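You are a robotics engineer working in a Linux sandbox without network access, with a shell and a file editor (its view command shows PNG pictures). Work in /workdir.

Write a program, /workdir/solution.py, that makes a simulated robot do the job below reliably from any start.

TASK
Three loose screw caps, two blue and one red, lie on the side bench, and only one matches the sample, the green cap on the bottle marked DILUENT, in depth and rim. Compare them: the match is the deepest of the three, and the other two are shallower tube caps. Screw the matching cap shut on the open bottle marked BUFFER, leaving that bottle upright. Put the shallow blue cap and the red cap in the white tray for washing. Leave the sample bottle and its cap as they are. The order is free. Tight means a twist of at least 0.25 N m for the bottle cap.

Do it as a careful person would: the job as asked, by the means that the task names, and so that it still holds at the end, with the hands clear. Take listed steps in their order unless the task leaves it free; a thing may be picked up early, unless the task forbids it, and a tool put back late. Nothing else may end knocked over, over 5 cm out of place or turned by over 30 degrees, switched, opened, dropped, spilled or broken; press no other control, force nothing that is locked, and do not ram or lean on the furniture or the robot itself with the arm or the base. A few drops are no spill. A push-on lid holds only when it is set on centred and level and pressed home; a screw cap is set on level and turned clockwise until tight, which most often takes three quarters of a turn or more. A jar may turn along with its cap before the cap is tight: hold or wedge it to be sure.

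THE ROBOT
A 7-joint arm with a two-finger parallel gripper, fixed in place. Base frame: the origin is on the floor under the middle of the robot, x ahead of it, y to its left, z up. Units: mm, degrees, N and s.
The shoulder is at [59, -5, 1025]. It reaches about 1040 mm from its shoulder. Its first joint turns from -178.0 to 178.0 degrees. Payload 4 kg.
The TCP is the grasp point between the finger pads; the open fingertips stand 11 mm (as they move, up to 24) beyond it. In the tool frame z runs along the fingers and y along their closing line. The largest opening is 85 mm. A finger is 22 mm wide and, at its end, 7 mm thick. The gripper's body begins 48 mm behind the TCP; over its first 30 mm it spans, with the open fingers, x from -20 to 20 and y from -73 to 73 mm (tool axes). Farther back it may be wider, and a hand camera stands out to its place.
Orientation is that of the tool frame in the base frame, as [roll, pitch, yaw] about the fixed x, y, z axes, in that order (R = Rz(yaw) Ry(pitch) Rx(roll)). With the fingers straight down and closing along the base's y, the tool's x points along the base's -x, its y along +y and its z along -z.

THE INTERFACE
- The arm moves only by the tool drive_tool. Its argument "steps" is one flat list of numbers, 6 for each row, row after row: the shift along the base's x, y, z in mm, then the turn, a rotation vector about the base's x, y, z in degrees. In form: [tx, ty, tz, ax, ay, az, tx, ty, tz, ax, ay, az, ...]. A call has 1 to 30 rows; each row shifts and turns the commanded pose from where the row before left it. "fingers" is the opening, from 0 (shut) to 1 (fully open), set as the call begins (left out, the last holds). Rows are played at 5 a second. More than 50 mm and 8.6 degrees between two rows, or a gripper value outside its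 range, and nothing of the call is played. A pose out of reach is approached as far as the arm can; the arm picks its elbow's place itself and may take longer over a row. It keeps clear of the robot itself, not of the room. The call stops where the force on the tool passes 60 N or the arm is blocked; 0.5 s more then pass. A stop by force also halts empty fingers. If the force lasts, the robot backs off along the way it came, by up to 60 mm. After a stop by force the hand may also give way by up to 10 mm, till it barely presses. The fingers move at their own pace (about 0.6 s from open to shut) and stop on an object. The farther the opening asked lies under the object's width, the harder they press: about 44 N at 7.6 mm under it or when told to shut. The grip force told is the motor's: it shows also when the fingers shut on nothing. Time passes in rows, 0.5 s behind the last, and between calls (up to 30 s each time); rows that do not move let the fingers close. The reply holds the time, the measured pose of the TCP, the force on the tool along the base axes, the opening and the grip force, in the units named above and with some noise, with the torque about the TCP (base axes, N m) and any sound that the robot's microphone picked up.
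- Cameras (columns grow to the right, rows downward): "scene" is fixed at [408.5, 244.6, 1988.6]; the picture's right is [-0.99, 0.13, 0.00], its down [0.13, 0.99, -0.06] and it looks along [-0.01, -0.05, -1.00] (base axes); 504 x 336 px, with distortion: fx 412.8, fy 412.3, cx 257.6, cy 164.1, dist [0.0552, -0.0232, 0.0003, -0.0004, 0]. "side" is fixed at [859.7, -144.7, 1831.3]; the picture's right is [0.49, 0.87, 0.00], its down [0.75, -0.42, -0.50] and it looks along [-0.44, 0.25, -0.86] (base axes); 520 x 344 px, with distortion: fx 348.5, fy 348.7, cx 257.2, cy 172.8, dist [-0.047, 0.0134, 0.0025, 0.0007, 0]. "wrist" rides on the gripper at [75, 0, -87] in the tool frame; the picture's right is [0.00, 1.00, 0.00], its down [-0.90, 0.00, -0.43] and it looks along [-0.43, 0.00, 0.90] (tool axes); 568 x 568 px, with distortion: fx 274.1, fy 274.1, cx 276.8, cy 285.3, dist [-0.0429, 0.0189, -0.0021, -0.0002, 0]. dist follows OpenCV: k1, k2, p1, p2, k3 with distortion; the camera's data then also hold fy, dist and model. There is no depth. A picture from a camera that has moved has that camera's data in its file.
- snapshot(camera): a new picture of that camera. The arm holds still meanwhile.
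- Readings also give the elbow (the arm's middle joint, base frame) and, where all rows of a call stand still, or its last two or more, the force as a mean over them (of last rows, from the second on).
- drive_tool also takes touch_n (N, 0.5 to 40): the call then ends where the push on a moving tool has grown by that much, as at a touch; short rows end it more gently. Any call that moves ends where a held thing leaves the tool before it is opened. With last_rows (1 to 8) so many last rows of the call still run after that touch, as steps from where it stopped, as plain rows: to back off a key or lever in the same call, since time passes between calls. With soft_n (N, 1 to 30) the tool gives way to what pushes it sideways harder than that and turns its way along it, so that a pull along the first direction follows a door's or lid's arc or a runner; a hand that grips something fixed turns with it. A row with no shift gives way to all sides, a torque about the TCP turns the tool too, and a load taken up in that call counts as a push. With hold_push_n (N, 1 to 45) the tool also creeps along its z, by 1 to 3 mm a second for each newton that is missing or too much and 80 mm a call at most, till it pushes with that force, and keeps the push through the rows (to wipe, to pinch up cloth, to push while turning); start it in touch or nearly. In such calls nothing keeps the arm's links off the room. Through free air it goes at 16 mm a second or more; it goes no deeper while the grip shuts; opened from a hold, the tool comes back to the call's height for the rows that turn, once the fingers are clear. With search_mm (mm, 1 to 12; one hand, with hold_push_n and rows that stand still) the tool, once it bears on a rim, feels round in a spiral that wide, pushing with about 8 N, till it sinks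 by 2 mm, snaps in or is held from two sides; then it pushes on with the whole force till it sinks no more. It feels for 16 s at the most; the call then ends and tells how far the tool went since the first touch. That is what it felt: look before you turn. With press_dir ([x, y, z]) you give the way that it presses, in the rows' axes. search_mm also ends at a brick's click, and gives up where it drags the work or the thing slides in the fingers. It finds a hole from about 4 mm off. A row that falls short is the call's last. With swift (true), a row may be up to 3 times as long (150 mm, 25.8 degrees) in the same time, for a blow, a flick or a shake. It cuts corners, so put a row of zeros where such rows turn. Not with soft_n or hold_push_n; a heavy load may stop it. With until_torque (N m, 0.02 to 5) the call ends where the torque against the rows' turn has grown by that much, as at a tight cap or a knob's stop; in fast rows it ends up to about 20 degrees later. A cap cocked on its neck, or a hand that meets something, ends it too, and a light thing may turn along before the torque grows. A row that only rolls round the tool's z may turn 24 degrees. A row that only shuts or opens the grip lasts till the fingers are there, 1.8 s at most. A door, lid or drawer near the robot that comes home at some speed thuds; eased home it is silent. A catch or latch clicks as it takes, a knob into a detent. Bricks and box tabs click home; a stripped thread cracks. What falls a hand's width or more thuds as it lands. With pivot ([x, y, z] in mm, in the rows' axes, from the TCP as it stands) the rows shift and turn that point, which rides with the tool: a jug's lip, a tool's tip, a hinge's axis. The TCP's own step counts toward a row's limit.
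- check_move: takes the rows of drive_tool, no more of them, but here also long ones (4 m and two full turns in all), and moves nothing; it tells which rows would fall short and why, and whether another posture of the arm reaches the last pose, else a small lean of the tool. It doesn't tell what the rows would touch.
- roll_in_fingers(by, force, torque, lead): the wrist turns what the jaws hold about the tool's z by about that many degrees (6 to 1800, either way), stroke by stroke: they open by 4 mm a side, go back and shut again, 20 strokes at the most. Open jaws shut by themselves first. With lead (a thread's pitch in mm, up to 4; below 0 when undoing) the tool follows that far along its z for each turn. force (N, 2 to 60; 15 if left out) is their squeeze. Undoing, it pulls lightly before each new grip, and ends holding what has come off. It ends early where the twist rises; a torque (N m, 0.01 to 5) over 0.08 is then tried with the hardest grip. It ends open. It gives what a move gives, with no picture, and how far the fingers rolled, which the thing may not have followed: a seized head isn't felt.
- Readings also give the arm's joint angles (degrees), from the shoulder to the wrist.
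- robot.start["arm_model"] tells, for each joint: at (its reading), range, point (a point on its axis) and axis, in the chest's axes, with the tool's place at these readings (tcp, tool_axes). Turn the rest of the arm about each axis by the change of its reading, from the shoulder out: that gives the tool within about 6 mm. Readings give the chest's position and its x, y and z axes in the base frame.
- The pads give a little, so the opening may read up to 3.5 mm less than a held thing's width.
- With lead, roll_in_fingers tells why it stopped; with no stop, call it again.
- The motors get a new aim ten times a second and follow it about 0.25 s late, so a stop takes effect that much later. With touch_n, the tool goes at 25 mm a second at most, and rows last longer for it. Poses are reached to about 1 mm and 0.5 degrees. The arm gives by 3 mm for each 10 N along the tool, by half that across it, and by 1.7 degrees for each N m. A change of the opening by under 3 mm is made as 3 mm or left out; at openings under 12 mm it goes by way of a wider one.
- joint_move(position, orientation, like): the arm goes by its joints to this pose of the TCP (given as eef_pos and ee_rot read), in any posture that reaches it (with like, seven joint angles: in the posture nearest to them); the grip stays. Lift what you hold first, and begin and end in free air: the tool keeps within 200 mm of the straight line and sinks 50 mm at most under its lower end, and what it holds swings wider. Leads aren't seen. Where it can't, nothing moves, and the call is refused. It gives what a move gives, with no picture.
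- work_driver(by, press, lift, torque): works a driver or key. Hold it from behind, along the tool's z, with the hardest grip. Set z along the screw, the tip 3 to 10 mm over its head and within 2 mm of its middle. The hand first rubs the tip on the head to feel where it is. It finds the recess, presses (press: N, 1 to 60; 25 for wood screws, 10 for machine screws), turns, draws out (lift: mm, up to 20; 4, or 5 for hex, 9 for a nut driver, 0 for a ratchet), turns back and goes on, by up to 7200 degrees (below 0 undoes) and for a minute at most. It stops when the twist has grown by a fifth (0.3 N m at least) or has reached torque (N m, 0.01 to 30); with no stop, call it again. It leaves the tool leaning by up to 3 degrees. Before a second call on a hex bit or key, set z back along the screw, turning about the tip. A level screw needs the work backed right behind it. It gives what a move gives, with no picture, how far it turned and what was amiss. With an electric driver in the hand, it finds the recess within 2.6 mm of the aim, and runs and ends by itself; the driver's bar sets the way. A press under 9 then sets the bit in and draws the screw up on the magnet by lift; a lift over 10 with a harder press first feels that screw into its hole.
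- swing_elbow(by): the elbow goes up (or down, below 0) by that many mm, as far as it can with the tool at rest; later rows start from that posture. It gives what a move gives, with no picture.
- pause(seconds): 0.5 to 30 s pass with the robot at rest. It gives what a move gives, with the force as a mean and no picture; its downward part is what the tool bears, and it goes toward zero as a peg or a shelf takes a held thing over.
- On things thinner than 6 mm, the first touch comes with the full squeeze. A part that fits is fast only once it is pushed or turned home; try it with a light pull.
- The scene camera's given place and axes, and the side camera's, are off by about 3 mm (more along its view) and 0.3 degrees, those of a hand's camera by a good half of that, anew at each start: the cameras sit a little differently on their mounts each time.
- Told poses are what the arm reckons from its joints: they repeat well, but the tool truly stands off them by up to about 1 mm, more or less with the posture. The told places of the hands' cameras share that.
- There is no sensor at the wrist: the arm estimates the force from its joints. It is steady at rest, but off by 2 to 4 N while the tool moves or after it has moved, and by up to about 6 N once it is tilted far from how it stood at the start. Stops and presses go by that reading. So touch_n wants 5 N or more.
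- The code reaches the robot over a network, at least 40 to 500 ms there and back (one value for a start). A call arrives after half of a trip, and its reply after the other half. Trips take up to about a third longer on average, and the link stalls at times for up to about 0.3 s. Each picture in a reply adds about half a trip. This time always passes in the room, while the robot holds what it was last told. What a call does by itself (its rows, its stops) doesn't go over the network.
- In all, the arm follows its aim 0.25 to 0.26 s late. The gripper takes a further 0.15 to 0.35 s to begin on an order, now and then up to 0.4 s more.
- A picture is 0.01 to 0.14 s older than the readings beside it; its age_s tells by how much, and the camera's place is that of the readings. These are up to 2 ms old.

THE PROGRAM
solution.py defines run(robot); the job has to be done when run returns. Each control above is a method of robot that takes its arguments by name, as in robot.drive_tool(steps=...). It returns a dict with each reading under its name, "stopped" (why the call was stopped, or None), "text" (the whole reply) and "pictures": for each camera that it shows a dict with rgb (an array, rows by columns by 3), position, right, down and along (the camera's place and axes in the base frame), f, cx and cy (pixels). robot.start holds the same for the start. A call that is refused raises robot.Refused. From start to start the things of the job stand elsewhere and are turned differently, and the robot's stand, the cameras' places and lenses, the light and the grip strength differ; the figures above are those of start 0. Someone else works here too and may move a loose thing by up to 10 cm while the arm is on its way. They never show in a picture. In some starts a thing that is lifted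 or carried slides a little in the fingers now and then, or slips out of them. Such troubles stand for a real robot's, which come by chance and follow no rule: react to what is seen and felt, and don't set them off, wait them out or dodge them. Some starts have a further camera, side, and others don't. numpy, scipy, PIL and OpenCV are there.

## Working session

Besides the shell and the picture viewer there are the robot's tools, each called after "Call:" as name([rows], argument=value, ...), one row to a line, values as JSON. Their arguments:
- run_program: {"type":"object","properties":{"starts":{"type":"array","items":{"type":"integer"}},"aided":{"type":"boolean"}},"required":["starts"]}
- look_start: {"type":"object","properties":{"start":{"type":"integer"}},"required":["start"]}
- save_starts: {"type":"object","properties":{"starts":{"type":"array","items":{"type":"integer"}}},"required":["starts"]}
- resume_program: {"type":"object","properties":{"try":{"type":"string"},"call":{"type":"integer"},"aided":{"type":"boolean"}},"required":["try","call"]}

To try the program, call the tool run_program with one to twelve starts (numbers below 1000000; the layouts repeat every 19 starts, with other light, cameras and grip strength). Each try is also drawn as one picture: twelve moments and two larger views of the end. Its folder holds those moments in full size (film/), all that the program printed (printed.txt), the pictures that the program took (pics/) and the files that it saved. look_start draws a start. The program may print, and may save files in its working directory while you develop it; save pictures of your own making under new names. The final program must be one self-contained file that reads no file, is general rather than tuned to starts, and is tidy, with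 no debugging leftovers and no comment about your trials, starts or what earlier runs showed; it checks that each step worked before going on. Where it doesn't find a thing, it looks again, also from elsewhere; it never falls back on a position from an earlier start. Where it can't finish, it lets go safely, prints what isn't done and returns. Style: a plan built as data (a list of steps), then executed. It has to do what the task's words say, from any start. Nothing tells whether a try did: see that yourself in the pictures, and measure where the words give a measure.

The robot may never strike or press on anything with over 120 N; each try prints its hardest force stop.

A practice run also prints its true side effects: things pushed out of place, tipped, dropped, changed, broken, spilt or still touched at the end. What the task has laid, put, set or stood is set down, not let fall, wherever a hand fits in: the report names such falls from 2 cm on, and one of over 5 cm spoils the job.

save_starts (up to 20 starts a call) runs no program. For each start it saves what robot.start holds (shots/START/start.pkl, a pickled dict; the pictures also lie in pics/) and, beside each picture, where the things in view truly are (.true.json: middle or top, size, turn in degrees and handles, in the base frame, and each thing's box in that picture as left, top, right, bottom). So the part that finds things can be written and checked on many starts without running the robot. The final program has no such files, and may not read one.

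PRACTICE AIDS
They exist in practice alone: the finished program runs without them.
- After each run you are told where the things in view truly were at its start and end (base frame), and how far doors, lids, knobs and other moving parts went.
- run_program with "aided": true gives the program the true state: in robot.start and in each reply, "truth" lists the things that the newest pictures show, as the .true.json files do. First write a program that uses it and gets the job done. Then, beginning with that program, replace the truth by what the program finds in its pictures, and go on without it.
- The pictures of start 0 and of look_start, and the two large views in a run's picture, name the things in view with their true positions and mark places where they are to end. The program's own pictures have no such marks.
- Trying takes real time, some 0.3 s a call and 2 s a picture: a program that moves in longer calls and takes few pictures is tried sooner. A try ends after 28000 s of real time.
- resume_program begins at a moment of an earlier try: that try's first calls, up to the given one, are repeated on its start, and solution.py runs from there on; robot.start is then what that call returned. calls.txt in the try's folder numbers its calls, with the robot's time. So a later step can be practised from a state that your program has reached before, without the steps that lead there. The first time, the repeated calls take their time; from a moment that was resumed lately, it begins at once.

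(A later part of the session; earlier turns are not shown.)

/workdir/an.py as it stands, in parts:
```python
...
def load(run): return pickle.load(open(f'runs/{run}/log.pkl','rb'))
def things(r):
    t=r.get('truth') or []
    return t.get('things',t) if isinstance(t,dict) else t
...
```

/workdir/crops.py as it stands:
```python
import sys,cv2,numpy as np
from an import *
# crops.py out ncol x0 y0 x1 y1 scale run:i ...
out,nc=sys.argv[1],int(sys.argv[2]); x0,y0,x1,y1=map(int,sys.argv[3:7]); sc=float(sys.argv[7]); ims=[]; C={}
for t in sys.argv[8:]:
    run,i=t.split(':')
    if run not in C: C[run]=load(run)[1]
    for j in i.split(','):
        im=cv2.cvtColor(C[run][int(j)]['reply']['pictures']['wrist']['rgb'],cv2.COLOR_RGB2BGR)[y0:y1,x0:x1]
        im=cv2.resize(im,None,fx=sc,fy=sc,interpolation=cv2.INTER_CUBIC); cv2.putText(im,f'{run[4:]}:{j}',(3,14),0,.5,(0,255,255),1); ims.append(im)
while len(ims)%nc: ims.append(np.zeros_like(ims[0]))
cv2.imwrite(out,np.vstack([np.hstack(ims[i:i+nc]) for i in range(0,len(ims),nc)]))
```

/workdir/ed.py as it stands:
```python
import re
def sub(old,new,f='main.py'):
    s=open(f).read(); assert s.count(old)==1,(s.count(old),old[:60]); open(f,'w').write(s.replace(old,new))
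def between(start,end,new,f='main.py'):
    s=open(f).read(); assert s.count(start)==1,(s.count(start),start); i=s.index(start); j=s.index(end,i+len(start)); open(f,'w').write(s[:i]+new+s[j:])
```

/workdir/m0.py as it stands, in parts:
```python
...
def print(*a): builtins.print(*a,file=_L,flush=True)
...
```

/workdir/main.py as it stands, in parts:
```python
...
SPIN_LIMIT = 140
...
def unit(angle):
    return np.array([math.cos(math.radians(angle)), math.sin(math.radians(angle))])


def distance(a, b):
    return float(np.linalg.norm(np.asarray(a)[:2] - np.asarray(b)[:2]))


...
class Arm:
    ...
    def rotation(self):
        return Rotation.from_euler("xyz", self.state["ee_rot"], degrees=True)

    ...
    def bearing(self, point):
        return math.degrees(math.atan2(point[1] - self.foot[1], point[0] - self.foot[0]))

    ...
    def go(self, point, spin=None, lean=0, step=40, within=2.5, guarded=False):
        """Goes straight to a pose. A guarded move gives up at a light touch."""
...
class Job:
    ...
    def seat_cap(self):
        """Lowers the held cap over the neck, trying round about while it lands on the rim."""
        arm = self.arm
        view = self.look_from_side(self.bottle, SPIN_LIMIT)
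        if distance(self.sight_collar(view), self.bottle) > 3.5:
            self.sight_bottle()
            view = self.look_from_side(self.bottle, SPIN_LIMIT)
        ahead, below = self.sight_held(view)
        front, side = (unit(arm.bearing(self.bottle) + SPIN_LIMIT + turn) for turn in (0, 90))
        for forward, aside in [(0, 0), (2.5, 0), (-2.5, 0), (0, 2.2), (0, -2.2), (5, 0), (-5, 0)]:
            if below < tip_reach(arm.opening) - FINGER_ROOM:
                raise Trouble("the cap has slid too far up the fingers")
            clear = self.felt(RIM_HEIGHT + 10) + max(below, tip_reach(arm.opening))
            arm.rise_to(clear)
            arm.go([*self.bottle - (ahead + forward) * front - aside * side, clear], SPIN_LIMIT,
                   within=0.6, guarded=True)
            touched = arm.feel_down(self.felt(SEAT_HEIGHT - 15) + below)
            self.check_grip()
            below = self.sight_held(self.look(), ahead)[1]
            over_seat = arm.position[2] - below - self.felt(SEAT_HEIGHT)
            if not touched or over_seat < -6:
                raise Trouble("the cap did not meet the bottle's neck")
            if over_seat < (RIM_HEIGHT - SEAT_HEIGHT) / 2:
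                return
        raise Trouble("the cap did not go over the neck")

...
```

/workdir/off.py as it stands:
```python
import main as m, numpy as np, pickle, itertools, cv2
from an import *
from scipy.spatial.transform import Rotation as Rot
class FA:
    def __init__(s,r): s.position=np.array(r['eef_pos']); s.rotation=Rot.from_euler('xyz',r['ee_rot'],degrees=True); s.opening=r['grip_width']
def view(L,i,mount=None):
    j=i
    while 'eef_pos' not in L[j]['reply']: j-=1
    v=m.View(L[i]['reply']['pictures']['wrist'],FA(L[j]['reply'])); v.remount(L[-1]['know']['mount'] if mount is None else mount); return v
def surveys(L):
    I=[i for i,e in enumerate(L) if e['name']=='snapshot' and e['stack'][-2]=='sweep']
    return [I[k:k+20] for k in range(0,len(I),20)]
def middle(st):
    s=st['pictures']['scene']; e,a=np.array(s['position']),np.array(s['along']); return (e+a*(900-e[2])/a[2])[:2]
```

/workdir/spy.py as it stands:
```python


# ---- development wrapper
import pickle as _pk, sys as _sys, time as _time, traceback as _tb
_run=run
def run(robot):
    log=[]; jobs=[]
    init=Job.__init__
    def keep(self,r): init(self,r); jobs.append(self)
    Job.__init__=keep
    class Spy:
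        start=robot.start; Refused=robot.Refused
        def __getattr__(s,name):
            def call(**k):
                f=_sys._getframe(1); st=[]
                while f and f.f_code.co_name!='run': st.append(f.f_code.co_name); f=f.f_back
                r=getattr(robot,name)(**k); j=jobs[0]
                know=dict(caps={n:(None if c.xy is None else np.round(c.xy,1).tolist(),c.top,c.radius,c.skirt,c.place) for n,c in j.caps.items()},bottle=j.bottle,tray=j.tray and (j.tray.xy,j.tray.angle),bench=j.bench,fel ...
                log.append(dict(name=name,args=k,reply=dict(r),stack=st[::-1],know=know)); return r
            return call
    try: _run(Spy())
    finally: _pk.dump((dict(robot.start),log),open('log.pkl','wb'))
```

Call:
run_program(starts=[41], aided=true)

```text
start 41: the program ran to its end; ended at 437 s after 293 calls; force stops 0; side effects: none; picture: runs/029_start41/film.png
truly, at the start (base frame, mm): buffer bottle middle [331.0, 236.0, 966.0], turned 114.0 degrees; tall tube cap middle [594.0, 43.0, 906.0], turned -135.0 degrees; reagent reservoir middle [298.0, 445.0, 921.0], turned -41.0 degrees; tall tube cap middle [594.0, 156.0, 906.0], turned -135.0 degrees; diluent bottle middle [533.0, 108.0, 966.0], turned -5.0 degrees; bottle cap middle [533.0, 108.0, 1028.0], turned -5.0 degrees; stirrer plate heat dial middle [550.0, 289.0, 950.0], turned to 270.0 degrees (shut 270.0, open 0.0); bottle cap middle [481.0, 184.0, 908.0], turned -135.0 degrees; tall tube middle [428.0, 477.0, 959.0], turned -135.0 degrees; stirrer plate stir dial middle [614.0, 225.0, 950.0], turned to 0.0 degrees (shut 0.0, open 180.0); tall tube stand middle [389.0, 516.0, 925.0], turned -135.0 degrees; tall tube middle [350.0, 555.0, 959.0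], turned -135.0 degrees; stirrer plate middle [682.0, 357.0, 950.0], turned -45.0 degrees; sponge middle [155.0, 509.0, 916.0]; conical flask middle [537.0, 580.0, 972.0], turned -45.0 degrees
truly, at the end (base frame, mm): buffer bottle middle [333.0, 237.0, 966.0], turned 29.0 degrees; tall tube cap middle [317.0, 428.0, 910.0], turned 8.0 degrees; reagent reservoir middle [298.0, 445.0, 921.0], turned -41.0 degrees; tall tube cap middle [280.0, 459.0, 910.0], turned -72.0 degrees; diluent bottle middle [533.0, 108.0, 966.0], turned -5.0 degrees; bottle cap middle [533.0, 108.0, 1028.0], turned -5.0 degrees
truly, parts that move: stirrer plate heat dial turns from 270 (shut) to 0 (open) degrees: 270 at the start, 270 to 270 on the way, 270 at the end; stirrer plate stir dial turns from 0 (shut) to 180 (open) degrees: 0 at the start, 0 to 0 on the way, 0 at the end; bench cleaner bottle trigger turns from 0 (shut) to 20 (open) degrees: -0 at the start, -0 to -0 on the way, -0 at the end; lab balance tare button slides from 0 (shut) to 2 (open) mm: -0 at the start, -0 to -0 on the way, -0 at the end
peck [ 335.4  236.9 1058.8] 134.04999999999995
peck [ 337.7  237.3 1058.6] 134.0999999999999
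peck [ 332.8  236.7 1058.6] 133.8499999999999
peck [ 335.1  239.1 1058.7] 134.20000000000005
peck [ 335.1  234.8 1058.4] 133.4000000000001
peck [ 340.5  237.4 1058.7] 133.95000000000005
peck [ 330.   236.6 1048.9] 124.65000000000009
Trying to tighten the cap: a blue cap is not where it should be.
The cap took a twist of about 0.34 N m.
Done.
```

```bash
cd /workdir && cat > p8.py <<'E'
from ed import *
sub('''        front, side = (unit(arm.bearing(self.bottle) + SPIN_LIMIT + turn) for turn in (0, 90))
        for forward, aside in [(0, 0), (2.5, 0), (-2.5, 0), (0, 2.2), (0, -2.2), (5, 0), (-5, 0)]:
''','''        yaw = arm.bearing(self.bottle) + SPIN_LIMIT
        aim = self.bottle - ahead * unit(yaw)
        for xy in [aim] + [aim + 2.3 * unit(yaw + turn) for turn in (0, 180, 60, 240, 120, 300)]:
''')
sub('''            arm.go([*self.bottle - (ahead + forward) * front - aside * side, clear], SPIN_LIMIT,
                   within=0.6, guarded=True)
''','''            arm.go([*xy, clear], SPIN_LIMIT, within=0.6, guarded=True)
''')
E
python p8.py; cat main.py spy.py > solution.py
```

```text
(no output)
```

Call:
run_program(starts=[38,39,44,46,47,48,49,50,51,52,55,56], aided=true)

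```text
start 38: the program ran to its end; ended at 860 s after 437 calls; force stops 0; side effects: buffer was pushed out of place; picture: runs/030_start38/film.png
truly, at the start (base frame, mm): buffer bottle middle [428.0, 267.0, 966.0], turned -29.0 degrees; tall tube cap middle [629.0, 78.0, 906.0], turned -135.0 degrees; reagent reservoir middle [298.0, 442.0, 921.0], turned -30.0 degrees; tall tube cap middle [629.0, 191.0, 906.0], turned -135.0 degrees; diluent bottle middle [729.0, -43.0, 966.0], turned -31.0 degrees; bottle cap middle [516.0, 219.0, 908.0], turned -135.0 degrees; stirrer plate heat dial middle [586.0, 324.0, 950.0], turned to 270.0 degrees (shut 270.0, open 0.0); tall tube middle [463.0, 513.0, 959.0], turned -135.0 degrees; sponge middle [191.0, 545.0, 916.0]; tall tube stand middle [424.0, 552.0, 925.0], turned -135.0 degrees; tall tube middle [385.0, 591.0, 959.0], turned -135.0 degrees; stirrer plate stir dial middle [649.0, 261.0, 950.0], turned to 0.0 degrees (shut 0.0, open 180.0)
truly, at the end (base frame, mm): buffer bottle middle [477.0, 334.0, 966.0], turned 22.0 degrees; tall tube cap middle [277.0, 452.0, 910.0], turned 22.0 degrees; reagent reservoir middle [298.0, 442.0, 921.0], turned -30.0 degrees; tall tube cap middle [319.0, 428.0, 910.0], turned 148.0 degrees; diluent bottle middle [729.0, -43.0, 966.0], turned -31.0 degrees; bottle cap middle [729.0, -43.0, 1028.0], turned -31.0 degrees
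truly, parts that move: stirrer plate heat dial turns from 270 (shut) to 0 (open) degrees: 270 at the start, 270 to 270 on the way, 270 at the end; stirrer plate stir dial turns from 0 (shut) to 180 (open) degrees: 0 at the start, 0 to 0 on the way, 0 at the end; bench cleaner bottle trigger turns from 0 (shut) to 20 (open) degrees: -0 at the start, -0 to -0 on the way, -0 at the end
Trying to put the shallow blue cap in the tray: a move was stopped.
Trying to tighten the cap: a blue cap is not where it should be.
The cap took a twist of about 0.25 N m.
Done.

start 39: the program ran to its end; ended at 447 s after 217 calls; force stops 0; side effects: none; picture: runs/030_start39/film.png
truly, at the start (base frame, mm): buffer bottle middle [385.0, 332.0, 966.0], turned 111.0 degrees; tall tube cap middle [559.0, 148.0, 906.0], turned -135.0 degrees; reagent reservoir middle [275.0, 507.0, 921.0], turned 62.0 degrees; tall tube cap middle [559.0, 262.0, 906.0], turned -135.0 degrees; diluent bottle middle [665.0, 119.0, 966.0], turned 33.0 degrees; bottle cap middle [665.0, 119.0, 1028.0], turned 33.0 degrees; bottle cap middle [445.0, 290.0, 908.0], turned -135.0 degrees; stirrer plate stir dial middle [579.0, 331.0, 950.0], turned to 0.0 degrees (shut 0.0, open 180.0)
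truly, at the end (base frame, mm): buffer bottle middle [386.0, 330.0, 966.0], turned 26.0 degrees; tall tube cap middle [287.0, 528.0, 910.0], turned -99.0 degrees; reagent reservoir middle [275.0, 507.0, 921.0], turned 62.0 degrees; tall tube cap middle [265.0, 486.0, 910.0], turned -144.0 degrees; diluent bottle middle [665.0, 119.0, 966.0], turned 33.0 degrees; bottle cap middle [665.0, 119.0, 1028.0], turned 33.0 degrees; lab balance tare button middle [927.0, 22.0, 961.0], slid to -0.0 (shut 0.0, open 2.0)
truly, parts that move: stirrer plate stir dial turns from 0 (shut) to 180 (open) degrees: 0 at the start, 0 to 0 on the way, 0 at the end; lab balance tare button slides from 0 (shut) to 2 (open) mm: -0 at the start, -0 to -0 on the way, -0 at the end; stirrer plate heat dial turns from 270 (shut) to 0 (open) degrees: 270 at the start, 270 to 270 on the way, 270 at the end; bench cleaner bottle trigger turns from 0 (shut) to 20 (open) degrees: -0 at the start, -0 to -0 on the way, -0 at the end
The cap took a twist of about 0.40 N m.
Done.

start 44: the program did not end by itself; ended at 150 s after 83 calls; force stops 0; side effects: none; picture: runs/030_start44/film.png
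truly, at the start (base frame, mm): buffer bottle middle [591.0, 508.0, 966.0], turned -147.0 degrees; tall tube cap middle [665.0, 113.0, 906.0], turned -135.0 degrees; reagent reservoir middle [347.0, 527.0, 921.0], turned -150.0 degrees; tall tube cap middle [665.0, 226.0, 906.0], turned -135.0 degrees; diluent bottle middle [963.0, 246.0, 966.0], turned 16.0 degrees; sponge middle [226.0, 580.0, 916.0]; bottle cap middle [551.0, 255.0, 908.0], turned -135.0 degrees; tall tube middle [498.0, 548.0, 959.0], turned -135.0 degrees; tall tube middle [421.0, 626.0, 959.0], turned -135.0 degrees; tall tube stand middle [460.0, 587.0, 925.0], turned -135.0 degrees; stirrer plate heat dial middle [621.0, 360.0, 950.0], turned to 270.0 degrees (shut 270.0, open 0.0)
truly, at the end (base frame, mm): buffer bottle middle [591.0, 508.0, 966.0], turned -147.0 degrees; tall tube cap middle [665.0, 113.0, 906.0], turned -135.0 degrees; reagent reservoir middle [347.0, 527.0, 921.0], turned -150.0 degrees; tall tube cap middle [369.0, 538.0, 910.0], turned 176.0 degrees; diluent bottle middle [963.0, 246.0, 966.0], turned 16.0 degrees; stirrer plate stir dial middle [685.0, 296.0, 950.0], turned to 0.0 degrees (shut 0.0, open 180.0); bottle cap middle [551.0, 255.0, 908.0], turned -135.0 degrees; stirrer plate heat dial middle [621.0, 360.0, 950.0], turned to 270.0 degrees (shut 270.0, open 0.0); bottle cap middle [963.0, 246.0, 1028.0], turned 16.0 degrees; stirrer plate middle [753.0, 428.0, 950.0], turned -45.0 degrees; lab balance tare button middle [1033.0, -13.0, 961.0], slid to -0.0 (shut 0.0, open 2.0); balance pan middle [1076.0, 114.0, 993.0], turned -45.0 degrees
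truly, parts that move: stirrer plate heat dial turns from 270 (shut) to 0 (open) degrees: 270 at the start, 270 to 270 on the way, 270 at the end; stirrer plate stir dial turns from 0 (shut) to 180 (open) degrees: 0 at the start, 0 to 0 on the way, 0 at the end; bench cleaner bottle trigger turns from 0 (shut) to 20 (open) degrees: -0 at the start, -0 to -0 on the way, -0 at the end; lab balance tare button slides from 0 (shut) to 2 (open) mm: -0 at the start, -0 to -0 on the way, -0 at the end

start 46: the simulator could not run this start; take another

start 47: the simulator could not run this start; take another

start 48: the simulator could not run this start; take another

start 49: the simulator could not run this start; take another

start 50: the simulator could not run this start; take another

start 51: the simulator could not run this start; take another

start 52: the simulator could not run this start; take another

start 55: the simulator could not run this start; take another

start 56: the program ran to its end; ended at 477 s after 222 calls; force stops 0; side effects: none; picture: runs/030_start56/film.png
truly, at the start (base frame, mm): buffer bottle middle [418.0, 436.0, 966.0], turned -36.0 degrees; tall tube cap middle [629.0, 148.0, 906.0], turned -135.0 degrees; reagent reservoir middle [262.0, 470.0, 921.0], turned 111.0 degrees; tall tube cap middle [629.0, 262.0, 906.0], turned -135.0 degrees; diluent bottle middle [825.0, 165.0, 966.0], turned -62.0 degrees; bottle cap middle [516.0, 290.0, 908.0], turned -135.0 degrees; stirrer plate heat dial middle [586.0, 395.0, 950.0], turned to 270.0 degrees (shut 270.0, open 0.0); stirrer plate stir dial middle [649.0, 331.0, 950.0], turned to 0.0 degrees (shut 0.0, open 180.0); tall tube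 middle [463.0, 583.0, 959.0], turned -135.0 degrees; tall tube stand middle [424.0, 622.0, 925.0], turned -135.0 degrees; stirrer plate middle [717.0, 463.0, 950.0], turned -45.0 degrees; tall tube middle [385.0, 661.0, 959.0], turned -135.0 degrees
truly, at the end (base frame, mm): buffer bottle middle [420.0, 436.0, 966.0], turned -120.0 degrees; tall tube cap middle [271.0, 448.0, 910.0], turned -40.0 degrees; reagent reservoir middle [262.0, 470.0, 921.0], turned 111.0 degrees; tall tube cap middle [254.0, 492.0, 910.0], turned -99.0 degrees; diluent bottle middle [825.0, 165.0, 966.0], turned -62.0 degrees; bottle cap middle [825.0, 165.0, 1028.0], turned -62.0 degrees
truly, parts that move: stirrer plate heat dial turns from 270 (shut) to 0 (open) degrees: 270 at the start, 270 to 270 on the way, 270 at the end; stirrer plate stir dial turns from 0 (shut) to 180 (open) degrees: 0 at the start, 0 to 0 on the way, 0 at the end; bench cleaner bottle trigger turns from 0 (shut) to 20 (open) degrees: -0 at the start, -0 to -0 on the way, -0 at the end; lab balance tare button slides from 0 (shut) to 2 (open) mm: -0 at the start, -0 to -0 on the way, -0 at the end
The cap took a twist of about 0.37 N m.
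Done.
```

```bash
cd /workdir; df -h /workdir /tmp | cat; du -sh runs; free -m; ls -la runs/030_start44 runs/030_start46 2>&1 | head -20; tail -3 runs/030_start44/calls.txt | cut -c1-200; cat runs/030_start44/printed.txt; python an.py 030_start38; echo; python - <<'E'
from an import *
st,L=load('030_start38')
prev={}
for i,e in enumerate(L):
    r=e['reply']
    if r.get('stopped') and 'feel_down' not in e['stack']: print(i,e['stack'][-4:],r['stopped'],r['eef_pos'],r['ft_force'])
    if 'heard' in r.get('text',''): print(i,'heard')
    if e['name']=='snapshot':
        for t in things(r):
            if t['name']=='buffer bottle':
                c=np.array(t['centre'])
                if 'b' not in prev or np.linalg.norm(prev['b']-c)>2.5: print(i,e['stack'][-4:],c,t['yaw'],t['tilt']); prev['b']=c
E
```

```text
Filesystem      Size  Used Avail Use% Mounted on
/dev/vda        252G  6.4G   75G   8% /
/dev/vda        252G  6.4G   75G   8% /
5.0G	runs
               total        used        free      shared  buff/cache   available
Mem:            3984         339        3423          13         449        3645
Swap:              0           0           0
runs/030_start44:
total 1244
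drwxr-xr-x  4 agent agent    4096 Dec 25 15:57 .
drwxr-xr-x 75 agent agent    4096 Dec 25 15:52 ..
-rw-r--r--  1 agent agent    1692 Jan  1  1970 calls.txt
drwxr-xr-x  2 agent agent    4096 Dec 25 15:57 film
-rw-r--r--  1 agent agent 1194623 Jan  1  1970 film.png
drwxr-xr-x  2 agent agent    4096 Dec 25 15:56 pics
-rw-r--r--  1 agent agent       0 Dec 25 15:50 printed.txt
-rw-r--r--  1 agent agent   53654 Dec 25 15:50 solution.py

runs/030_start46:
total 72
drwxr-xr-x  4 agent agent  4096 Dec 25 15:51 .
drwxr-xr-x 75 agent agent  4096 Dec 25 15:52 ..
drwxr-xr-x  2 agent agent  4096 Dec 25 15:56 .link
drwxr-xr-x  2 agent agent  4096 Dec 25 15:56 pics
-rw-r--r--  1 agent agent     0 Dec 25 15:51 printed.txt
-rw-r--r--  1 agent agent 53654 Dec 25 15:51 solution.py
81 145.8 s snapshot
82 150.2 s drive_tool
83 150.3 s snapshot
recover 0 54; put_in_tray 55 90; recover 91 137; put_in_tray 138 160; screw_on 161 193; tighten 194 195; recover 196 240; tighten 241 393; recover 394 436; 
3 ['recover', 'survey', 'sweep', 'look'] [428. 267. 966.] -29.0 0
90 ['look_from_side', 'travel', 'go', 'drive'] stopped in row 6: the held thing left the tool; the commanded pose is now the measured one [475.6, 237.4, 1085.2] [-1.2, -0.4, 1.0]
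90 heard
195 ['palm_stroke', 'sight_bottle', 'look_from_side', 'look'] [473. 336. 966.] 47.0 0
396 ['recover', 'survey', 'sweep', 'look'] [477. 334. 966.] 22.0 0
```

```bash
cd /workdir && python an.py 030_start38 161 195 | cut -c1-150 | grep -v "pick_up"; python audit.py 030_start38 030_start39 030_start56
```

```text
161 screw_on>sight_bottle>look_from_side>travel>go [398.9, 305.6, 1085.2] [179.9, 0.3, -47.9] F[-1.5, 2.2, 0.3] Mz-0.06 w42.4 
162 screw_on>sight_bottle>look_from_side>look B[428.0, 267.0, 966.0] y-29.0 t0 C[516.0, 219.0, 908.0] t0 rel 254.0
163 screw_on>sight_bottle>look_from_side>travel>go [456.7, 224.1, 1084.8] [179.8, -0.3, 119.7] F[-1.2, -0.4, 0.3] Mz-0.06 w42.4 
164 screw_on>sight_bottle>look_from_side>look B[428.0, 267.0, 966.0] y-29.0 t0 C[516.0, 219.0, 908.0] t0 rel 254.0
177 screw_on>seat_cap>look_from_side>travel>go [478.4, 264.4, 1084.2] [-179.9, 0.1, 172.1] F[0.6, -0.4, 1.4] Mz-0.11 w34.0 
178 screw_on>seat_cap>look_from_side>look B[428.0, 267.0, 966.0] y-29.0 t0 C[478.0, 265.0, 1071.0] t0 rel 47.0
179 screw_on>seat_cap>go [427.8, 266.5, 1065.8] [-179.9, 0.0, 176.1] F[0.0, 1.1, -0.4] Mz-0.05 w34.0 
180 screw_on>seat_cap>feel_down [427.8, 266.2, 1044.4] [-179.9, -0.1, 176.1] F[-0.6, 0.0, 1.7] Mz-0.13 w34.0 STOP
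181 screw_on>seat_cap>feel_down [427.9, 266.2, 1044.4] [-179.9, -0.2, 176.1] F[-0.7, 0.1, 1.7] Mz-0.08 w34.0 STOP
182 screw_on>seat_cap>look B[428.0, 266.0, 967.0] y-29.0 t0 C[428.0, 266.0, 1032.0] t0 rel 51.0
183 screw_on>let_go>set_opening [428.4, 266.8, 1043.8] [-179.9, -0.2, 176.1] F[-0.6, 0.9, 0.2] Mz-0.03 w51.6 
184 screw_on>run_down>go [428.4, 266.2, 1050.5] [179.6, 0.1, 175.7] F[-1.5, 0.4, -1.4] Mz-0.02 w51.6 
185 screw_on>run_down>set_opening [428.1, 266.8, 1051.2] [179.8, 0.0, 175.8] F[-1.1, 0.9, 0.8] Mz-0.04 w36.4 
186 screw_on>run_down>push>press_rows [427.7, 267.2, 1051.1] [179.8, 0.1, 175.8] F[-0.9, 1.5, 7.7] Mz-0.03 w36.4 
187 screw_on>run_down [428.8, 265.9, 1051.1] [-179.9, 0.7, 106.8] F[0.4, -1.9, 8.0] Mz-0.02 w36.8 
188 screw_on>run_down [428.7, 266.2, 1050.4] [179.4, 0.1, 37.3] F[1.6, 0.4, 8.3] Mz-0.09 w36.4 
189 screw_on>run_down [427.3, 266.0, 1046.7] [179.9, 0.2, -32.2] F[-1.2, -0.7, 4.8] Mz-0.02 w36.4 
190 screw_on>run_down>push>press_rows [428.0, 265.2, 1046.6] [180.0, 0.3, -32.2] F[-0.7, -1.4, 7.7] Mz-0.02 w36.4 
191 screw_on>run_down [428.3, 266.9, 1042.0] [179.9, 0.1, -101.2] F[-1.8, 0.0, 0.4] Mz0.1 w36.4 
192 screw_on>set_opening [428.3, 266.9, 1042.0] [179.9, 0.1, -101.2] F[-1.1, 0.0, -0.5] Mz0.07 w51.6 
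193 screw_on>rise_to>go [428.0, 267.4, 1084.4] [-179.5, -0.1, -101.2] F[-1.1, -0.4, 0.4] Mz-0.02 w51.6 
194 en>palm_stroke>sight_bottle>look_from_side>travel>go [398.9, 307.2, 1084.4] [179.8, -0.1, -47.9] F[0.1, 1.6, 0.0] Mz-0.03 w51.6 
195 tighten>palm_stroke>sight_bottle>look_from_side>look B[473.0, 336.0, 966.0] y47.0 t0 C[473.0, 336.0, 1031.0] t0 rel 50.0
030_start38 a-0.5 s5.2 seat h123.6 slid5.5 (true 124 be0.6) [0,b0][1,b284][73,b284][143,b285][215,b285][262,b309] M-0.07 M-0.02 F50(48-52) z89.6 M-0.09 M0.00 F51(49-52) z88.8 M-0.07 M-0.00 F52(51-53) z88.1 M-0.06 M0.19 F52(51-53) z87.5 lead3.5 d0.3 snd[]
030_start39 a1.5 s0.5 seat h123.5 slid0.0 (true 124 be1.8) [0,b0][247,b30][263,b85] M0.00 M0.41 F51(49-52) z87.5 lead2.6 d0.4 snd[]
030_start56 a-0.5 s-0.8 seat h123.9 slid0.5 (true 124 be1.0) [0,b0][243,b34][263,b84] M0.21 M0.57 F52(50-52) z87.2 lead3.2 d0.1 snd[]
```

```bash
cd /workdir && python - <<'E'
from an import *
import glob
for run in ['027_start32','027_start35','027_start40','029_start41','030_start39','030_start56','030_start38']:
    st,L=load(run)
    print(run,[(e['reply']['grip_width'],round(e['reply']['gripper_force']),e['reply']['eef_pos'][2]) for e in L if 'run_down' in e['stack']][1:])
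st,L=load('030_start38')
for i in (178,182,195):
    print(i,L[i-1]['reply']['time_s'],[{k:v for k,v in t.items() if k!='box'} for t in things(L[i]['reply']) if t['name'] in('buffer bottle','bottle cap')][:2])
E
ls runs/030_start38/film; python crops.py v/a.png 3 100 130 460 450 1.1 030_start38:178,182,195
```

```text
027_start32 [(34.0, 42, 1049.7), (34.0, 41, 1049.7), (34.0, 41, 1049.7), (34.0, 42, 1048.9), (34.0, 41, 1048.3), (34.0, 42, 1047.8), (34.0, 42, 1046.9), (34.0, 41, 1047.0), (34.0, 41, 1047.0)]
027_start35 [(52.4, 0, 1049.6), (34.4, 42, 1049.9), (34.4, 41, 1049.9), (34.4, 41, 1049.1), (34.4, 40, 1048.1), (34.4, 40, 1047.5), (34.4, 41, 1047.0), (34.4, 41, 1047.0), (34.4, 40, 1047.0)]
027_start40 [(34.3, 27, 1049.1), (34.3, 27, 1049.1), (34.3, 27, 1048.7), (34.3, 27, 1048.0), (34.3, 27, 1047.3), (34.3, 27, 1046.7), (34.3, 26, 1046.8)]
029_start41 [(34.4, 30, 1050.4), (34.4, 30, 1050.4), (34.4, 30, 1049.5), (34.4, 30, 1048.7), (34.4, 30, 1048.0), (34.4, 29, 1047.4), (34.4, 30, 1048.4)]
030_start39 [(34.3, 21, 1048.9), (34.3, 21, 1048.9), (34.3, 20, 1048.8), (34.3, 22, 1048.0), (34.3, 21, 1047.2), (34.3, 20, 1046.7), (34.3, 21, 1046.2), (34.3, 21, 1046.3), (34.3, 21, 1046.3), (34.3, 21, 1047.6)]
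030_start56 [(34.4, 32, 1049.2), (34.4, 32, 1049.2), (34.4, 32, 1049.2), (34.4, 32, 1048.7), (34.4, 32, 1047.9), (34.4, 32, 1047.0), (34.4, 32, 1046.4), (34.4, 32, 1046.4), (34.4, 32, 1046.4)]
030_start38 [(36.4, 43, 1051.2), (36.4, 43, 1051.1), (36.8, 43, 1051.1), (36.4, 42, 1050.4), (36.4, 41, 1046.7), (36.4, 41, 1046.6), (36.4, 41, 1042.0)]
178 406.1 [{'name': 'buffer bottle', 'centre': [428.0, 267.0, 966.0], 'size': [62.0, 62.0, 133.0], 'yaw': -29.0, 'tilt': 0, 'foot_top_z': [900.0, 1033.0]}, {'name': 'bottle cap', 'centre': [478.0, 265.0, 1071.0], 'size': [35.0, 35.0, 16.0], 'yaw': 18.0, 'tilt': 0, 'foot_top_z': [1063.0, 1079.0]}]
182 417.4 [{'name': 'buffer bottle', 'centre': [428.0, 266.0, 967.0], 'size': [62.0, 62.0, 133.0], 'yaw': -29.0, 'tilt': 0, 'foot_top_z': [900.0, 1033.0]}, {'name': 'bottle cap', 'centre': [428.0, 266.0, 1032.0], 'size': [35.0, 35.0, 16.0], 'yaw': 22.0, 'tilt': 0, 'foot_top_z': [1023.0, 1040.0]}]
195 441.3 [{'name': 'buffer bottle', 'centre': [473.0, 336.0, 966.0], 'size': [62.0, 62.0, 133.0], 'yaw': 47.0, 'tilt': 0, 'foot_top_z': [900.0, 1033.0]}, {'name': 'bottle cap', 'centre': [473.0, 336.0, 1031.0], 'size': [35.0, 35.0, 16.0], 'yaw': 97.0, 'tilt': 0, 'foot_top_z': [1023.0, 1039.0]}]
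00_0s.png
01_25s.png
02_60s.png
03_99s.png
04_128s.png
05_164s.png
06_272s.png
07_346s.png
08_429s.png
09_534s.png
10_699s.png
11_860s.png
```

View /workdir/v/a.png

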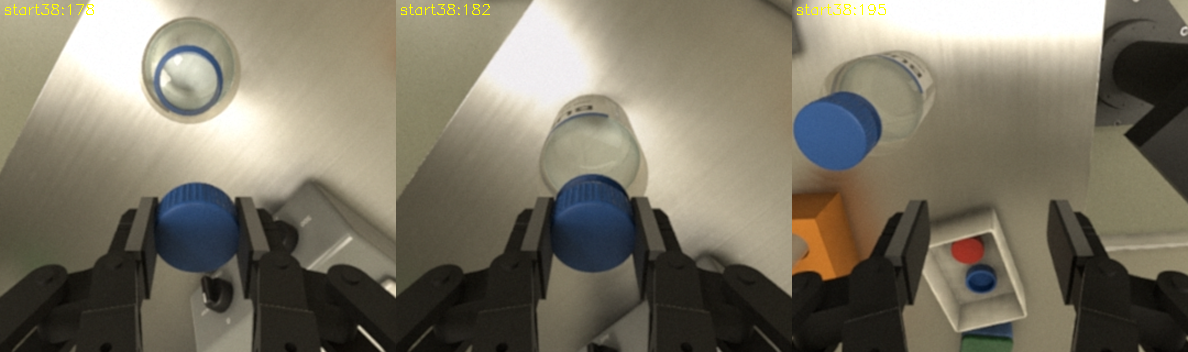

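```bash
cd /workdir && sed -n 180,198p runs/030_start38/calls.txt; python - <<'E'
import cv2,numpy as np
from an import *
ims=[cv2.imread(f'runs/030_start38/film/{n}.png') for n in ('07_346s','08_429s','09_534s')]
print(ims[0].shape)
cv2.imwrite('v/a.png',np.hstack([cv2.resize(i,None,fx=0.85,fy=0.85) for i in ims]))
st,L=load('030_start38')
for i in range(183,195):
    r=L[i]['reply']; print(i,r['time_s'],r['moment'],[(t['name'],t['centre'],t['yaw'],t['tilt']) for t in things(r) if t['name'] in('buffer bottle','bottle cap')][:2])
E
```

```text
180 409.7 s drive_tool
181 415.5 s drive_tool
182 417.4 s drive_tool
183 417.8 s snapshot
184 419.6 s drive_tool
185 420.6 s drive_tool
186 422.6 s drive_tool
187 424.0 s drive_tool
188 426.7 s drive_tool
189 429.3 s drive_tool
190 432.0 s drive_tool
191 433.5 s drive_tool
192 436.1 s drive_tool
193 437.6 s drive_tool
194 438.8 s drive_tool
195 441.3 s drive_tool
196 441.6 s snapshot
197 443.4 s drive_tool
198 447.6 s drive_tool
(400, 640, 3)
183 419.6 [-0.09, -0.21, -0.03] [('buffer bottle', [427.0, 254.0, 968.0], -29.0, 4), ('bottle cap', [428.0, 258.0, 1033.0], 22.0, 4)]
184 420.6 [-0.05, -0.18, -0.02] [('buffer bottle', [425.0, 243.0, 973.0], -29.0, 14), ('bottle cap', [428.0, 259.0, 1036.0], 21.0, 14)]
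185 422.6 [-0.24, -0.24, -0.04] [('buffer bottle', [424.0, 245.0, 970.0], -28.0, 20), ('bottle cap', [428.0, 267.0, 1031.0], 20.0, 20)]
186 424.0 [-0.34, -0.14, -0.03] [('buffer bottle', [424.0, 245.0, 970.0], -28.0, 20), ('bottle cap', [428.0, 267.0, 1031.0], 20.0, 20)]
187 426.7 [-0.24, -0.21, -0.02] [('buffer bottle', [410.0, 254.0, 970.0], -97.0, 20), ('bottle cap', [429.0, 266.0, 1031.0], -50.0, 20)]
188 429.3 [-0.55, 0.07, -0.09] [('buffer bottle', [403.0, 270.0, 970.0], -169.0, 23), ('bottle cap', [429.0, 266.0, 1029.0], -119.0, 23)]
189 432.0 [-0.04, 0.01, -0.02] [('buffer bottle', [412.0, 295.0, 970.0], 118.0, 30), ('bottle cap', [427.0, 266.0, 1026.0], 172.0, 30)]
190 433.5 [0.03, 0.02, -0.02] [('buffer bottle', [413.0, 295.0, 969.0], 118.0, 30), ('bottle cap', [428.0, 266.0, 1026.0], 172.0, 30)]
191 436.1 [-0.1, -0.12, 0.1] [('buffer bottle', [450.0, 300.0, 969.0], 44.0, 37), ('bottle cap', [429.0, 268.0, 1021.0], 103.0, 37)]
192 437.6 [-0.13, -0.23, 0.07] [('buffer bottle', [472.0, 334.0, 967.0], 47.0, 2), ('bottle cap', [471.0, 331.0, 1032.0], 97.0, 2)]
193 438.8 [-0.07, -0.16, -0.02] [('buffer bottle', [473.0, 336.0, 966.0], 47.0, 0), ('bottle cap', [473.0, 336.0, 1031.0], 97.0, 0)]
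194 441.3 [-0.26, -0.03, -0.03] [('buffer bottle', [473.0, 336.0, 966.0], 47.0, 0), ('bottle cap', [473.0, 336.0, 1031.0], 97.0, 0)]
```

View /workdir/v/a.png

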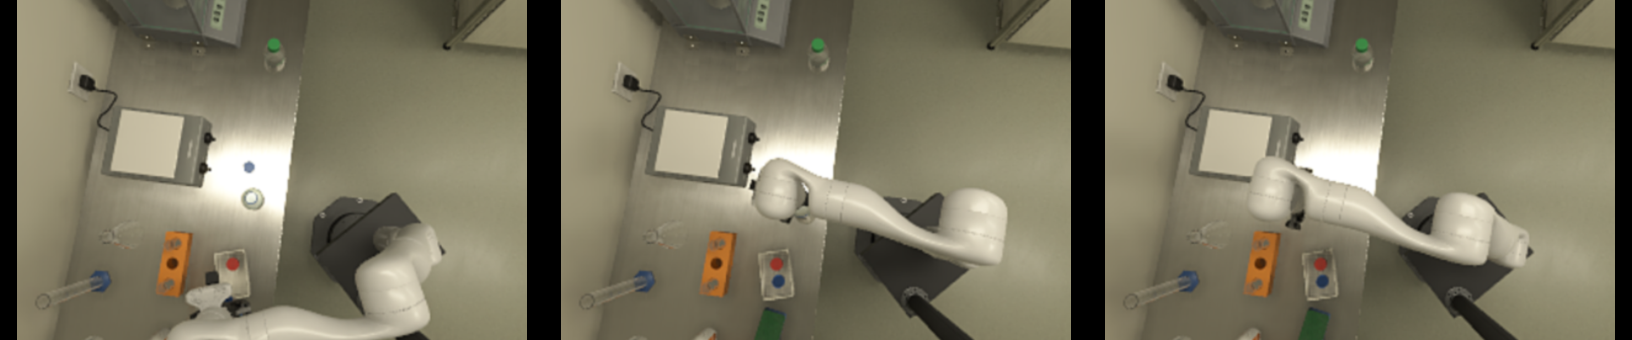

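```bash
cd /workdir && cat > t25.py <<'E'
from off import *
import sys,glob
for run in sorted(sum((glob.glob(f'runs/{p}*') for p in sys.argv[1:]),[])):
    run=run[5:]
    try: st,L=load(run)
    except Exception: continue
    s=''
    for i,e in enumerate(L):
        if ('let_go' in e['stack'] or 'release' in e['stack']) and 'set_opening' in e['stack']:
            a=FA(e['reply']); j=i-1
            while 'eef_pos' not in L[j]['reply']: j-=1
            def near(k):
                T=[t for t in things(L[k]['reply']) if 'cap' in t['name']]
                return min(T,key=lambda t:np.linalg.norm(a.position-t['centre'])) if T else None
            t0,t1,t2=near(j),near(i),near(i+1)
            if not(t0 and t1 and t2) or m.distance(t0['centre'],a.position)>20: s+=' ?'; continue
            d=a.rotation.inv().apply(t0['centre']-FA(L[j]['reply']).position)
            s+=f" [{e['stack'][-4][:4]} z{d[2]:.0f} w{L[j]['reply']['grip_width']} g{L[j]['reply']['gripper_force']:.0f} mv{m.distance(t0['centre'],t1['centre']):.0f},{m.distance(t0['centre'],t2['centre']):.0f} t{t1['tilt']},{t2['tilt']}]"
    print(run[2:],s)
E
python t25.py 024 025_start3[147] 027 028 029 030
```

```text
4_start1  [put_ z13 w36.0 g19 mv1,1 t0,0] [put_ z15 w36.0 g20 mv1,1 t0,0] [scre z15 w34.0 g20 mv2,2 t0,0]
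4_start6  [put_ z20 w35.9 g38 mv0,0 t0,0] [put_ z19 w36.5 g38 mv1,1 t0,0] [scre z18 w34.0 g38 mv1,1 t0,0]
4_start9  [put_ z15 w35.9 g27 mv0,0 t0,0] [put_ z12 w35.9 g28 mv0,0 t0,0] [scre z16 w34.0 g27 mv1,1 t0,0]
5_start31  [put_ z19 w36.3 g44 mv0,0 t0,0] [put_ z19 w36.3 g42 mv1,1 t0,0] [scre z17 w34.0 g42 mv1,1 t0,0]
5_start34  [put_ z-28 w33.6 g9 mv6,7 t20,0] [put_ z19 w35.7 g22 mv0,0 t180,180] [scre z17 w33.9 g21 mv0,0 t0,0] [put_ z-26 w34.5 g8 mv9,9 t0,0]
5_start37  [put_ z5 w35.6 g45 mv9,9 t0,0] [put_ z15 w35.6 g44 mv0,0 t0,0] [scre z16 w34.5 g45 mv1,1 t0,0]
7_start32  [put_ z20 w35.9 g42 mv0,0 t0,0] [put_ z19 w36.3 g42 mv0,0 t0,0] [scre z13 w34.0 g41 mv0,0 t0,0]
7_start34  [put_ z16 w36.0 g21 mv1,1 t0,0] [put_ z20 w36.5 g22 mv0,0 t0,0] [scre z17 w33.9 g22 mv1,1 t0,0]
7_start35  [put_ z19 w36.0 g40 mv0,0 t0,0] [put_ z19 w36.4 g41 mv0,0 t0,0] [scre z17 w34.4 g41 mv1,1 t0,0]
7_start40  [put_ z20 w36.4 g27 mv0,0 t0,0] [put_ z20 w35.9 g27 mv0,0 t0,0] [scre z17 w34.3 g27 mv0,0 t0,0]
7_start42  [put_ z20 w36.0 g34 mv0,0 t0,0] [put_ z20 w36.4 g34 mv0,0 t0,0] [scre z17 w34.0 g34 mv0,0 t0,0]
7_start45  [put_ z20 w36.0 g28 mv1,1 t0,0] [put_ z20 w36.0 g27 mv0,0 t0,0] [scre z18 w34.0 g28 mv1,1 t0,0]
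8_start41  [put_ z20 w35.9 g30 mv0,0 t0,0] [put_ z20 w35.9 g29 mv1,1 t0,0] [put_ z20 w35.9 g30 mv0,0 t0,0] [put_ z18 w34.4 g29 mv0,0 t0,0] [scre z17 w34.4 g30 mv1,1 t0,0]
8_start43  [put_ z21 w36.5 g24 mv0,0 t0,0] [put_ z20 w36.5 g24 mv0,0 t0,0] [put_ z20 w35.8 g24 mv1,1 t0,0] [put_ z18 w34.6 g24 mv0,0 t0,0] [scre z18 w34.6 g24 mv0,0 t0,0]
9_start41  [put_ z20 w35.9 g30 mv0,0 t0,0] [put_ z20 w35.9 g30 mv0,0 t0,0] [scre z17 w34.4 g30 mv1,1 t0,0]
0_start38  [put_ z18 w36.0 g44 mv0,0 t0,0] [put_ z20 w35.5 g44 mv0,0 t180,180] [scre z12 w34.0 g43 mv8,7 t4,14]
0_start39  [put_ z14 w35.7 g21 mv0,0 t0,0] [put_ z19 w36.0 g21 mv1,1 t0,0] [scre z17 w34.3 g21 mv0,0 t0,0]
0_start56  [put_ z19 w36.0 g32 mv0,0 t0,0] [put_ z20 w36.0 g32 mv0,0 t0,0] [scre z17 w34.4 g32 mv1,1 t0,0]
```

```bash
cd /workdir && cat > r0.py <<'E'
import numpy as np, cv2
def show(tag,r):
    t=r.get('truth') or []; t=t.get('things',t) if isinstance(t,dict) else t
    print(tag,r.get('eef_pos'),r.get('grip_width'),r.get('ft_force'),[(x['centre'],x['tilt']) for x in t if x['name'] in('buffer bottle','bottle cap') and x['centre'][0]<600])
Z=[0]*6
E
cat r0.py - > solution.py <<'E'
def run(robot):
    for w in (38,42,46,52):
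        show(w,robot.drive_tool(steps=Z,fingers=w/85))
        p=robot.snapshot(camera='wrist'); cv2.imwrite(f'o{w}.png',p['pictures']['wrist']['rgb'][...,::-1])
    show('wait',robot.pause(seconds=3))
    show('down',robot.drive_tool(steps=[0,0,-1,0,0,0]*3))
    show('up',robot.drive_tool(steps=[0,0,1,0,0,0]*3))
    show('up',robot.drive_tool(steps=[0,0,1,0,0,0]*6))
E
```

```text
(no output)
```

Call:
resume_program(try="030_start38", call=183, aided=true)

```text
start 38: the program ran to its end; ended at 431 s after 12 calls; force stops 0; side effects: none; picture: runs/031_start38/film.png
truly, at the start (base frame, mm): buffer bottle middle [428.0, 267.0, 966.0], turned -29.0 degrees; tall tube cap middle [629.0, 78.0, 906.0], turned -135.0 degrees; reagent reservoir middle [298.0, 442.0, 921.0], turned -30.0 degrees; tall tube cap middle [629.0, 191.0, 906.0], turned -135.0 degrees; diluent bottle middle [729.0, -43.0, 966.0], turned -31.0 degrees; bottle cap middle [516.0, 219.0, 908.0], turned -135.0 degrees; stirrer plate heat dial middle [586.0, 324.0, 950.0], turned to 270.0 degrees (shut 270.0, open 0.0); tall tube middle [463.0, 513.0, 959.0], turned -135.0 degrees; sponge middle [191.0, 545.0, 916.0]; tall tube stand middle [424.0, 552.0, 925.0], turned -135.0 degrees; tall tube middle [385.0, 591.0, 959.0], turned -135.0 degrees; stirrer plate stir dial middle [649.0, 261.0, 950.0], turned to 0.0 degrees (shut 0.0, open 180.0)
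truly, at the end (base frame, mm): buffer bottle middle [429.0, 265.0, 966.0], turned -28.0 degrees; tall tube cap middle [277.0, 452.0, 910.0], turned 22.0 degrees; reagent reservoir middle [298.0, 442.0, 921.0], turned -30.0 degrees; tall tube cap middle [319.0, 428.0, 910.0], turned 148.0 degrees; diluent bottle middle [729.0, -43.0, 966.0], turned -31.0 degrees; bottle cap middle [429.0, 265.0, 1031.0], turned 22.0 degrees; stirrer plate heat dial middle [586.0, 324.0, 950.0], turned to 270.0 degrees (shut 270.0, open 0.0); stirrer plate stir dial middle [649.0, 261.0, 950.0], turned to 0.0 degrees (shut 0.0, open 180.0); tall tube middle [463.0, 513.0, 959.0], turned -135.0 degrees; tall tube stand middle [424.0, 552.0, 925.0], turned -135.0 degrees; stirrer plate middle [717.0, 392.0, 950.0], turned -45.0 degrees; tall tube middle [385.0, 591.0, 959.0], turned -135.0 degrees; sponge middle [191.0, 545.0, 916.0]; conical flask middle [573.0, 615.0, 972.0], turned -45.0 degrees; bottle cap middle [729.0, -43.0, 1028.0], turned -31.0 degrees
truly, parts that move: stirrer plate heat dial turns from 270 (shut) to 0 (open) degrees: 270 at the start, 270 to 270 on the way, 270 at the end; stirrer plate stir dial turns from 0 (shut) to 180 (open) degrees: 0 at the start, 0 to 0 on the way, 0 at the end
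38 [428.6, 266.9, 1044.2] 37.9 [-0.8, -0.4, 1.3] [([429.0, 265.0, 966.0], 0), ([429.0, 265.0, 1031.0], 0)]
42 [428.6, 266.9, 1044.3] 42.0 [-0.8, -0.5, 1.2] [([429.0, 265.0, 966.0], 0), ([429.0, 265.0, 1031.0], 0)]
46 [428.6, 266.9, 1044.3] 46.0 [-0.8, -0.3, 1.2] [([429.0, 265.0, 966.0], 0), ([429.0, 265.0, 1031.0], 0)]
52 [428.6, 266.9, 1044.3] 52.0 [-0.7, -0.4, 1.3] [([429.0, 265.0, 966.0], 0), ([429.0, 265.0, 1031.0], 0)]
wait [428.6, 266.9, 1044.3] 52.0 [-0.8, -0.4, 1.4] [([429.0, 265.0, 966.0], 0), ([429.0, 265.0, 1031.0], 0)]
down [428.4, 266.7, 1041.1] 52.0 [-1.2, 0.3, 1.3] [([429.0, 265.0, 966.0], 0), ([429.0, 265.0, 1031.0], 0)]
up [428.3, 266.9, 1044.1] 52.0 [-0.9, 0.8, 0.5] [([429.0, 265.0, 966.0], 0), ([429.0, 265.0, 1031.0], 0)]
up [428.6, 266.8, 1049.9] 52.0 [-0.9, 0.6, 0.5] [([429.0, 265.0, 966.0], 0), ([429.0, 265.0, 1031.0], 0)]
```

```bash
cd /workdir && cat r0.py - > solution.py <<'E'
def run(robot):
    show(52,robot.drive_tool(steps=Z,fingers=52/85))
    p=robot.snapshot(camera='wrist'); cv2.imwrite('o52.png',p['pictures']['wrist']['rgb'][...,::-1])
    show('wait',robot.pause(seconds=3))
    p=robot.snapshot(camera='wrist'); cv2.imwrite('w52.png',p['pictures']['wrist']['rgb'][...,::-1])
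    show('down',robot.drive_tool(steps=[0,0,-1,0,0,0]*3))
    show('up',robot.drive_tool(steps=[0,0,1,0,0,0]*3))
    show('up',robot.drive_tool(steps=[0,0,1,0,0,0]*6))
E
```

```text
(no output)
```

Call:
resume_program(try="030_start38", call=183, aided=true)

```text
start 38: the program ran to its end; ended at 427 s after 7 calls; force stops 0; side effects: none; picture: runs/032_start38/film.png
truly, at the start (base frame, mm): buffer bottle middle [428.0, 267.0, 966.0], turned -29.0 degrees; tall tube cap middle [629.0, 78.0, 906.0], turned -135.0 degrees; reagent reservoir middle [298.0, 442.0, 921.0], turned -30.0 degrees; tall tube cap middle [629.0, 191.0, 906.0], turned -135.0 degrees; diluent bottle middle [729.0, -43.0, 966.0], turned -31.0 degrees; bottle cap middle [516.0, 219.0, 908.0], turned -135.0 degrees; stirrer plate heat dial middle [586.0, 324.0, 950.0], turned to 270.0 degrees (shut 270.0, open 0.0); tall tube middle [463.0, 513.0, 959.0], turned -135.0 degrees; sponge middle [191.0, 545.0, 916.0]; tall tube stand middle [424.0, 552.0, 925.0], turned -135.0 degrees; tall tube middle [385.0, 591.0, 959.0], turned -135.0 degrees; stirrer plate stir dial middle [649.0, 261.0, 950.0], turned to 0.0 degrees (shut 0.0, open 180.0)
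truly, at the end (base frame, mm): buffer bottle middle [429.0, 265.0, 966.0], turned -28.0 degrees; tall tube cap middle [277.0, 452.0, 910.0], turned 22.0 degrees; reagent reservoir middle [298.0, 442.0, 921.0], turned -30.0 degrees; tall tube cap middle [319.0, 428.0, 910.0], turned 148.0 degrees; diluent bottle middle [729.0, -43.0, 966.0], turned -31.0 degrees; bottle cap middle [429.0, 265.0, 1031.0], turned 22.0 degrees; stirrer plate heat dial middle [586.0, 324.0, 950.0], turned to 270.0 degrees (shut 270.0, open 0.0); stirrer plate stir dial middle [649.0, 261.0, 950.0], turned to 0.0 degrees (shut 0.0, open 180.0); tall tube middle [463.0, 513.0, 959.0], turned -135.0 degrees; tall tube stand middle [424.0, 552.0, 925.0], turned -135.0 degrees; stirrer plate middle [717.0, 392.0, 950.0], turned -45.0 degrees; tall tube middle [385.0, 591.0, 959.0], turned -135.0 degrees; sponge middle [191.0, 545.0, 916.0]; conical flask middle [573.0, 615.0, 972.0], turned -45.0 degrees; bottle cap middle [729.0, -43.0, 1028.0], turned -31.0 degrees
truly, parts that move: stirrer plate heat dial turns from 270 (shut) to 0 (open) degrees: 270 at the start, 270 to 270 on the way, 270 at the end; stirrer plate stir dial turns from 0 (shut) to 180 (open) degrees: 0 at the start, 0 to 0 on the way, 0 at the end
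52 [428.4, 267.0, 1044.3] 52.0 [-0.8, -0.4, 1.3] [([429.0, 265.0, 966.0], 0), ([429.0, 265.0, 1031.0], 0)]
wait [428.4, 267.0, 1044.3] 52.0 [-0.8, -0.4, 1.3] [([429.0, 265.0, 966.0], 0), ([429.0, 265.0, 1031.0], 0)]
down [428.2, 267.0, 1041.5] 52.0 [-1.3, 0.1, 1.4] [([429.0, 265.0, 966.0], 0), ([429.0, 265.0, 1031.0], 0)]
up [428.3, 266.9, 1044.8] 52.0 [-1.3, 0.1, 1.1] [([429.0, 265.0, 966.0], 0), ([429.0, 265.0, 1031.0], 0)]
up [428.4, 266.8, 1050.6] 52.0 [-0.8, 0.6, 0.4] [([429.0, 265.0, 966.0], 0), ([429.0, 265.0, 1031.0], 0)]
```

```bash
cd /workdir && cat r0.py - > solution.py <<'E'
def cap(r):
    t=r.get('truth') or []; t=t.get('things',t) if isinstance(t,dict) else t
    x=[x for x in t if x['name']=='bottle cap' and x['centre'][0]<600][0]; return np.array(x['centre']),x['tilt']
def run(robot):
    r=robot.drive_tool(steps=Z,fingers=52/85); robot.snapshot(camera='wrist'); r=robot.pause(seconds=1)
    rng=np.random.default_rng(0)
    for shut in (0,31):
        for z in (1050,1047,1045.5,1044,1042,1039):
            out=[]
            for n in range(6):
                c,t=cap(r)
                if t>2:
                    robot.drive_tool(steps=Z,fingers=0); r=robot.drive_tool(steps=Z,fingers=52/85); out.append('re'); c,t=cap(r)
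                d=np.array([c[0],c[1],z])+[*rng.uniform(-1,1,2),rng.uniform(-.7,.7)]-r['eef_pos']
                robot.drive_tool(steps=[*(d/2),0,0,float(rng.uniform(-6,3))]*2)
                r=robot.drive_tool(steps=Z,fingers=shut/85)
                r=robot.drive_tool(steps=[0,0,-.6,0,0,0]*2); c0,_=cap(r); w,g=r['grip_width'],r['gripper_force']
                r=robot.drive_tool(steps=Z,fingers=52/85); c1,t=cap(r)
                out.append(f'{np.linalg.norm((c1-c0)[:2]):.0f}'+(f't{t}' if t else ''))
            print(shut,z,w,g,out)
E
```

```text
(no output)
```

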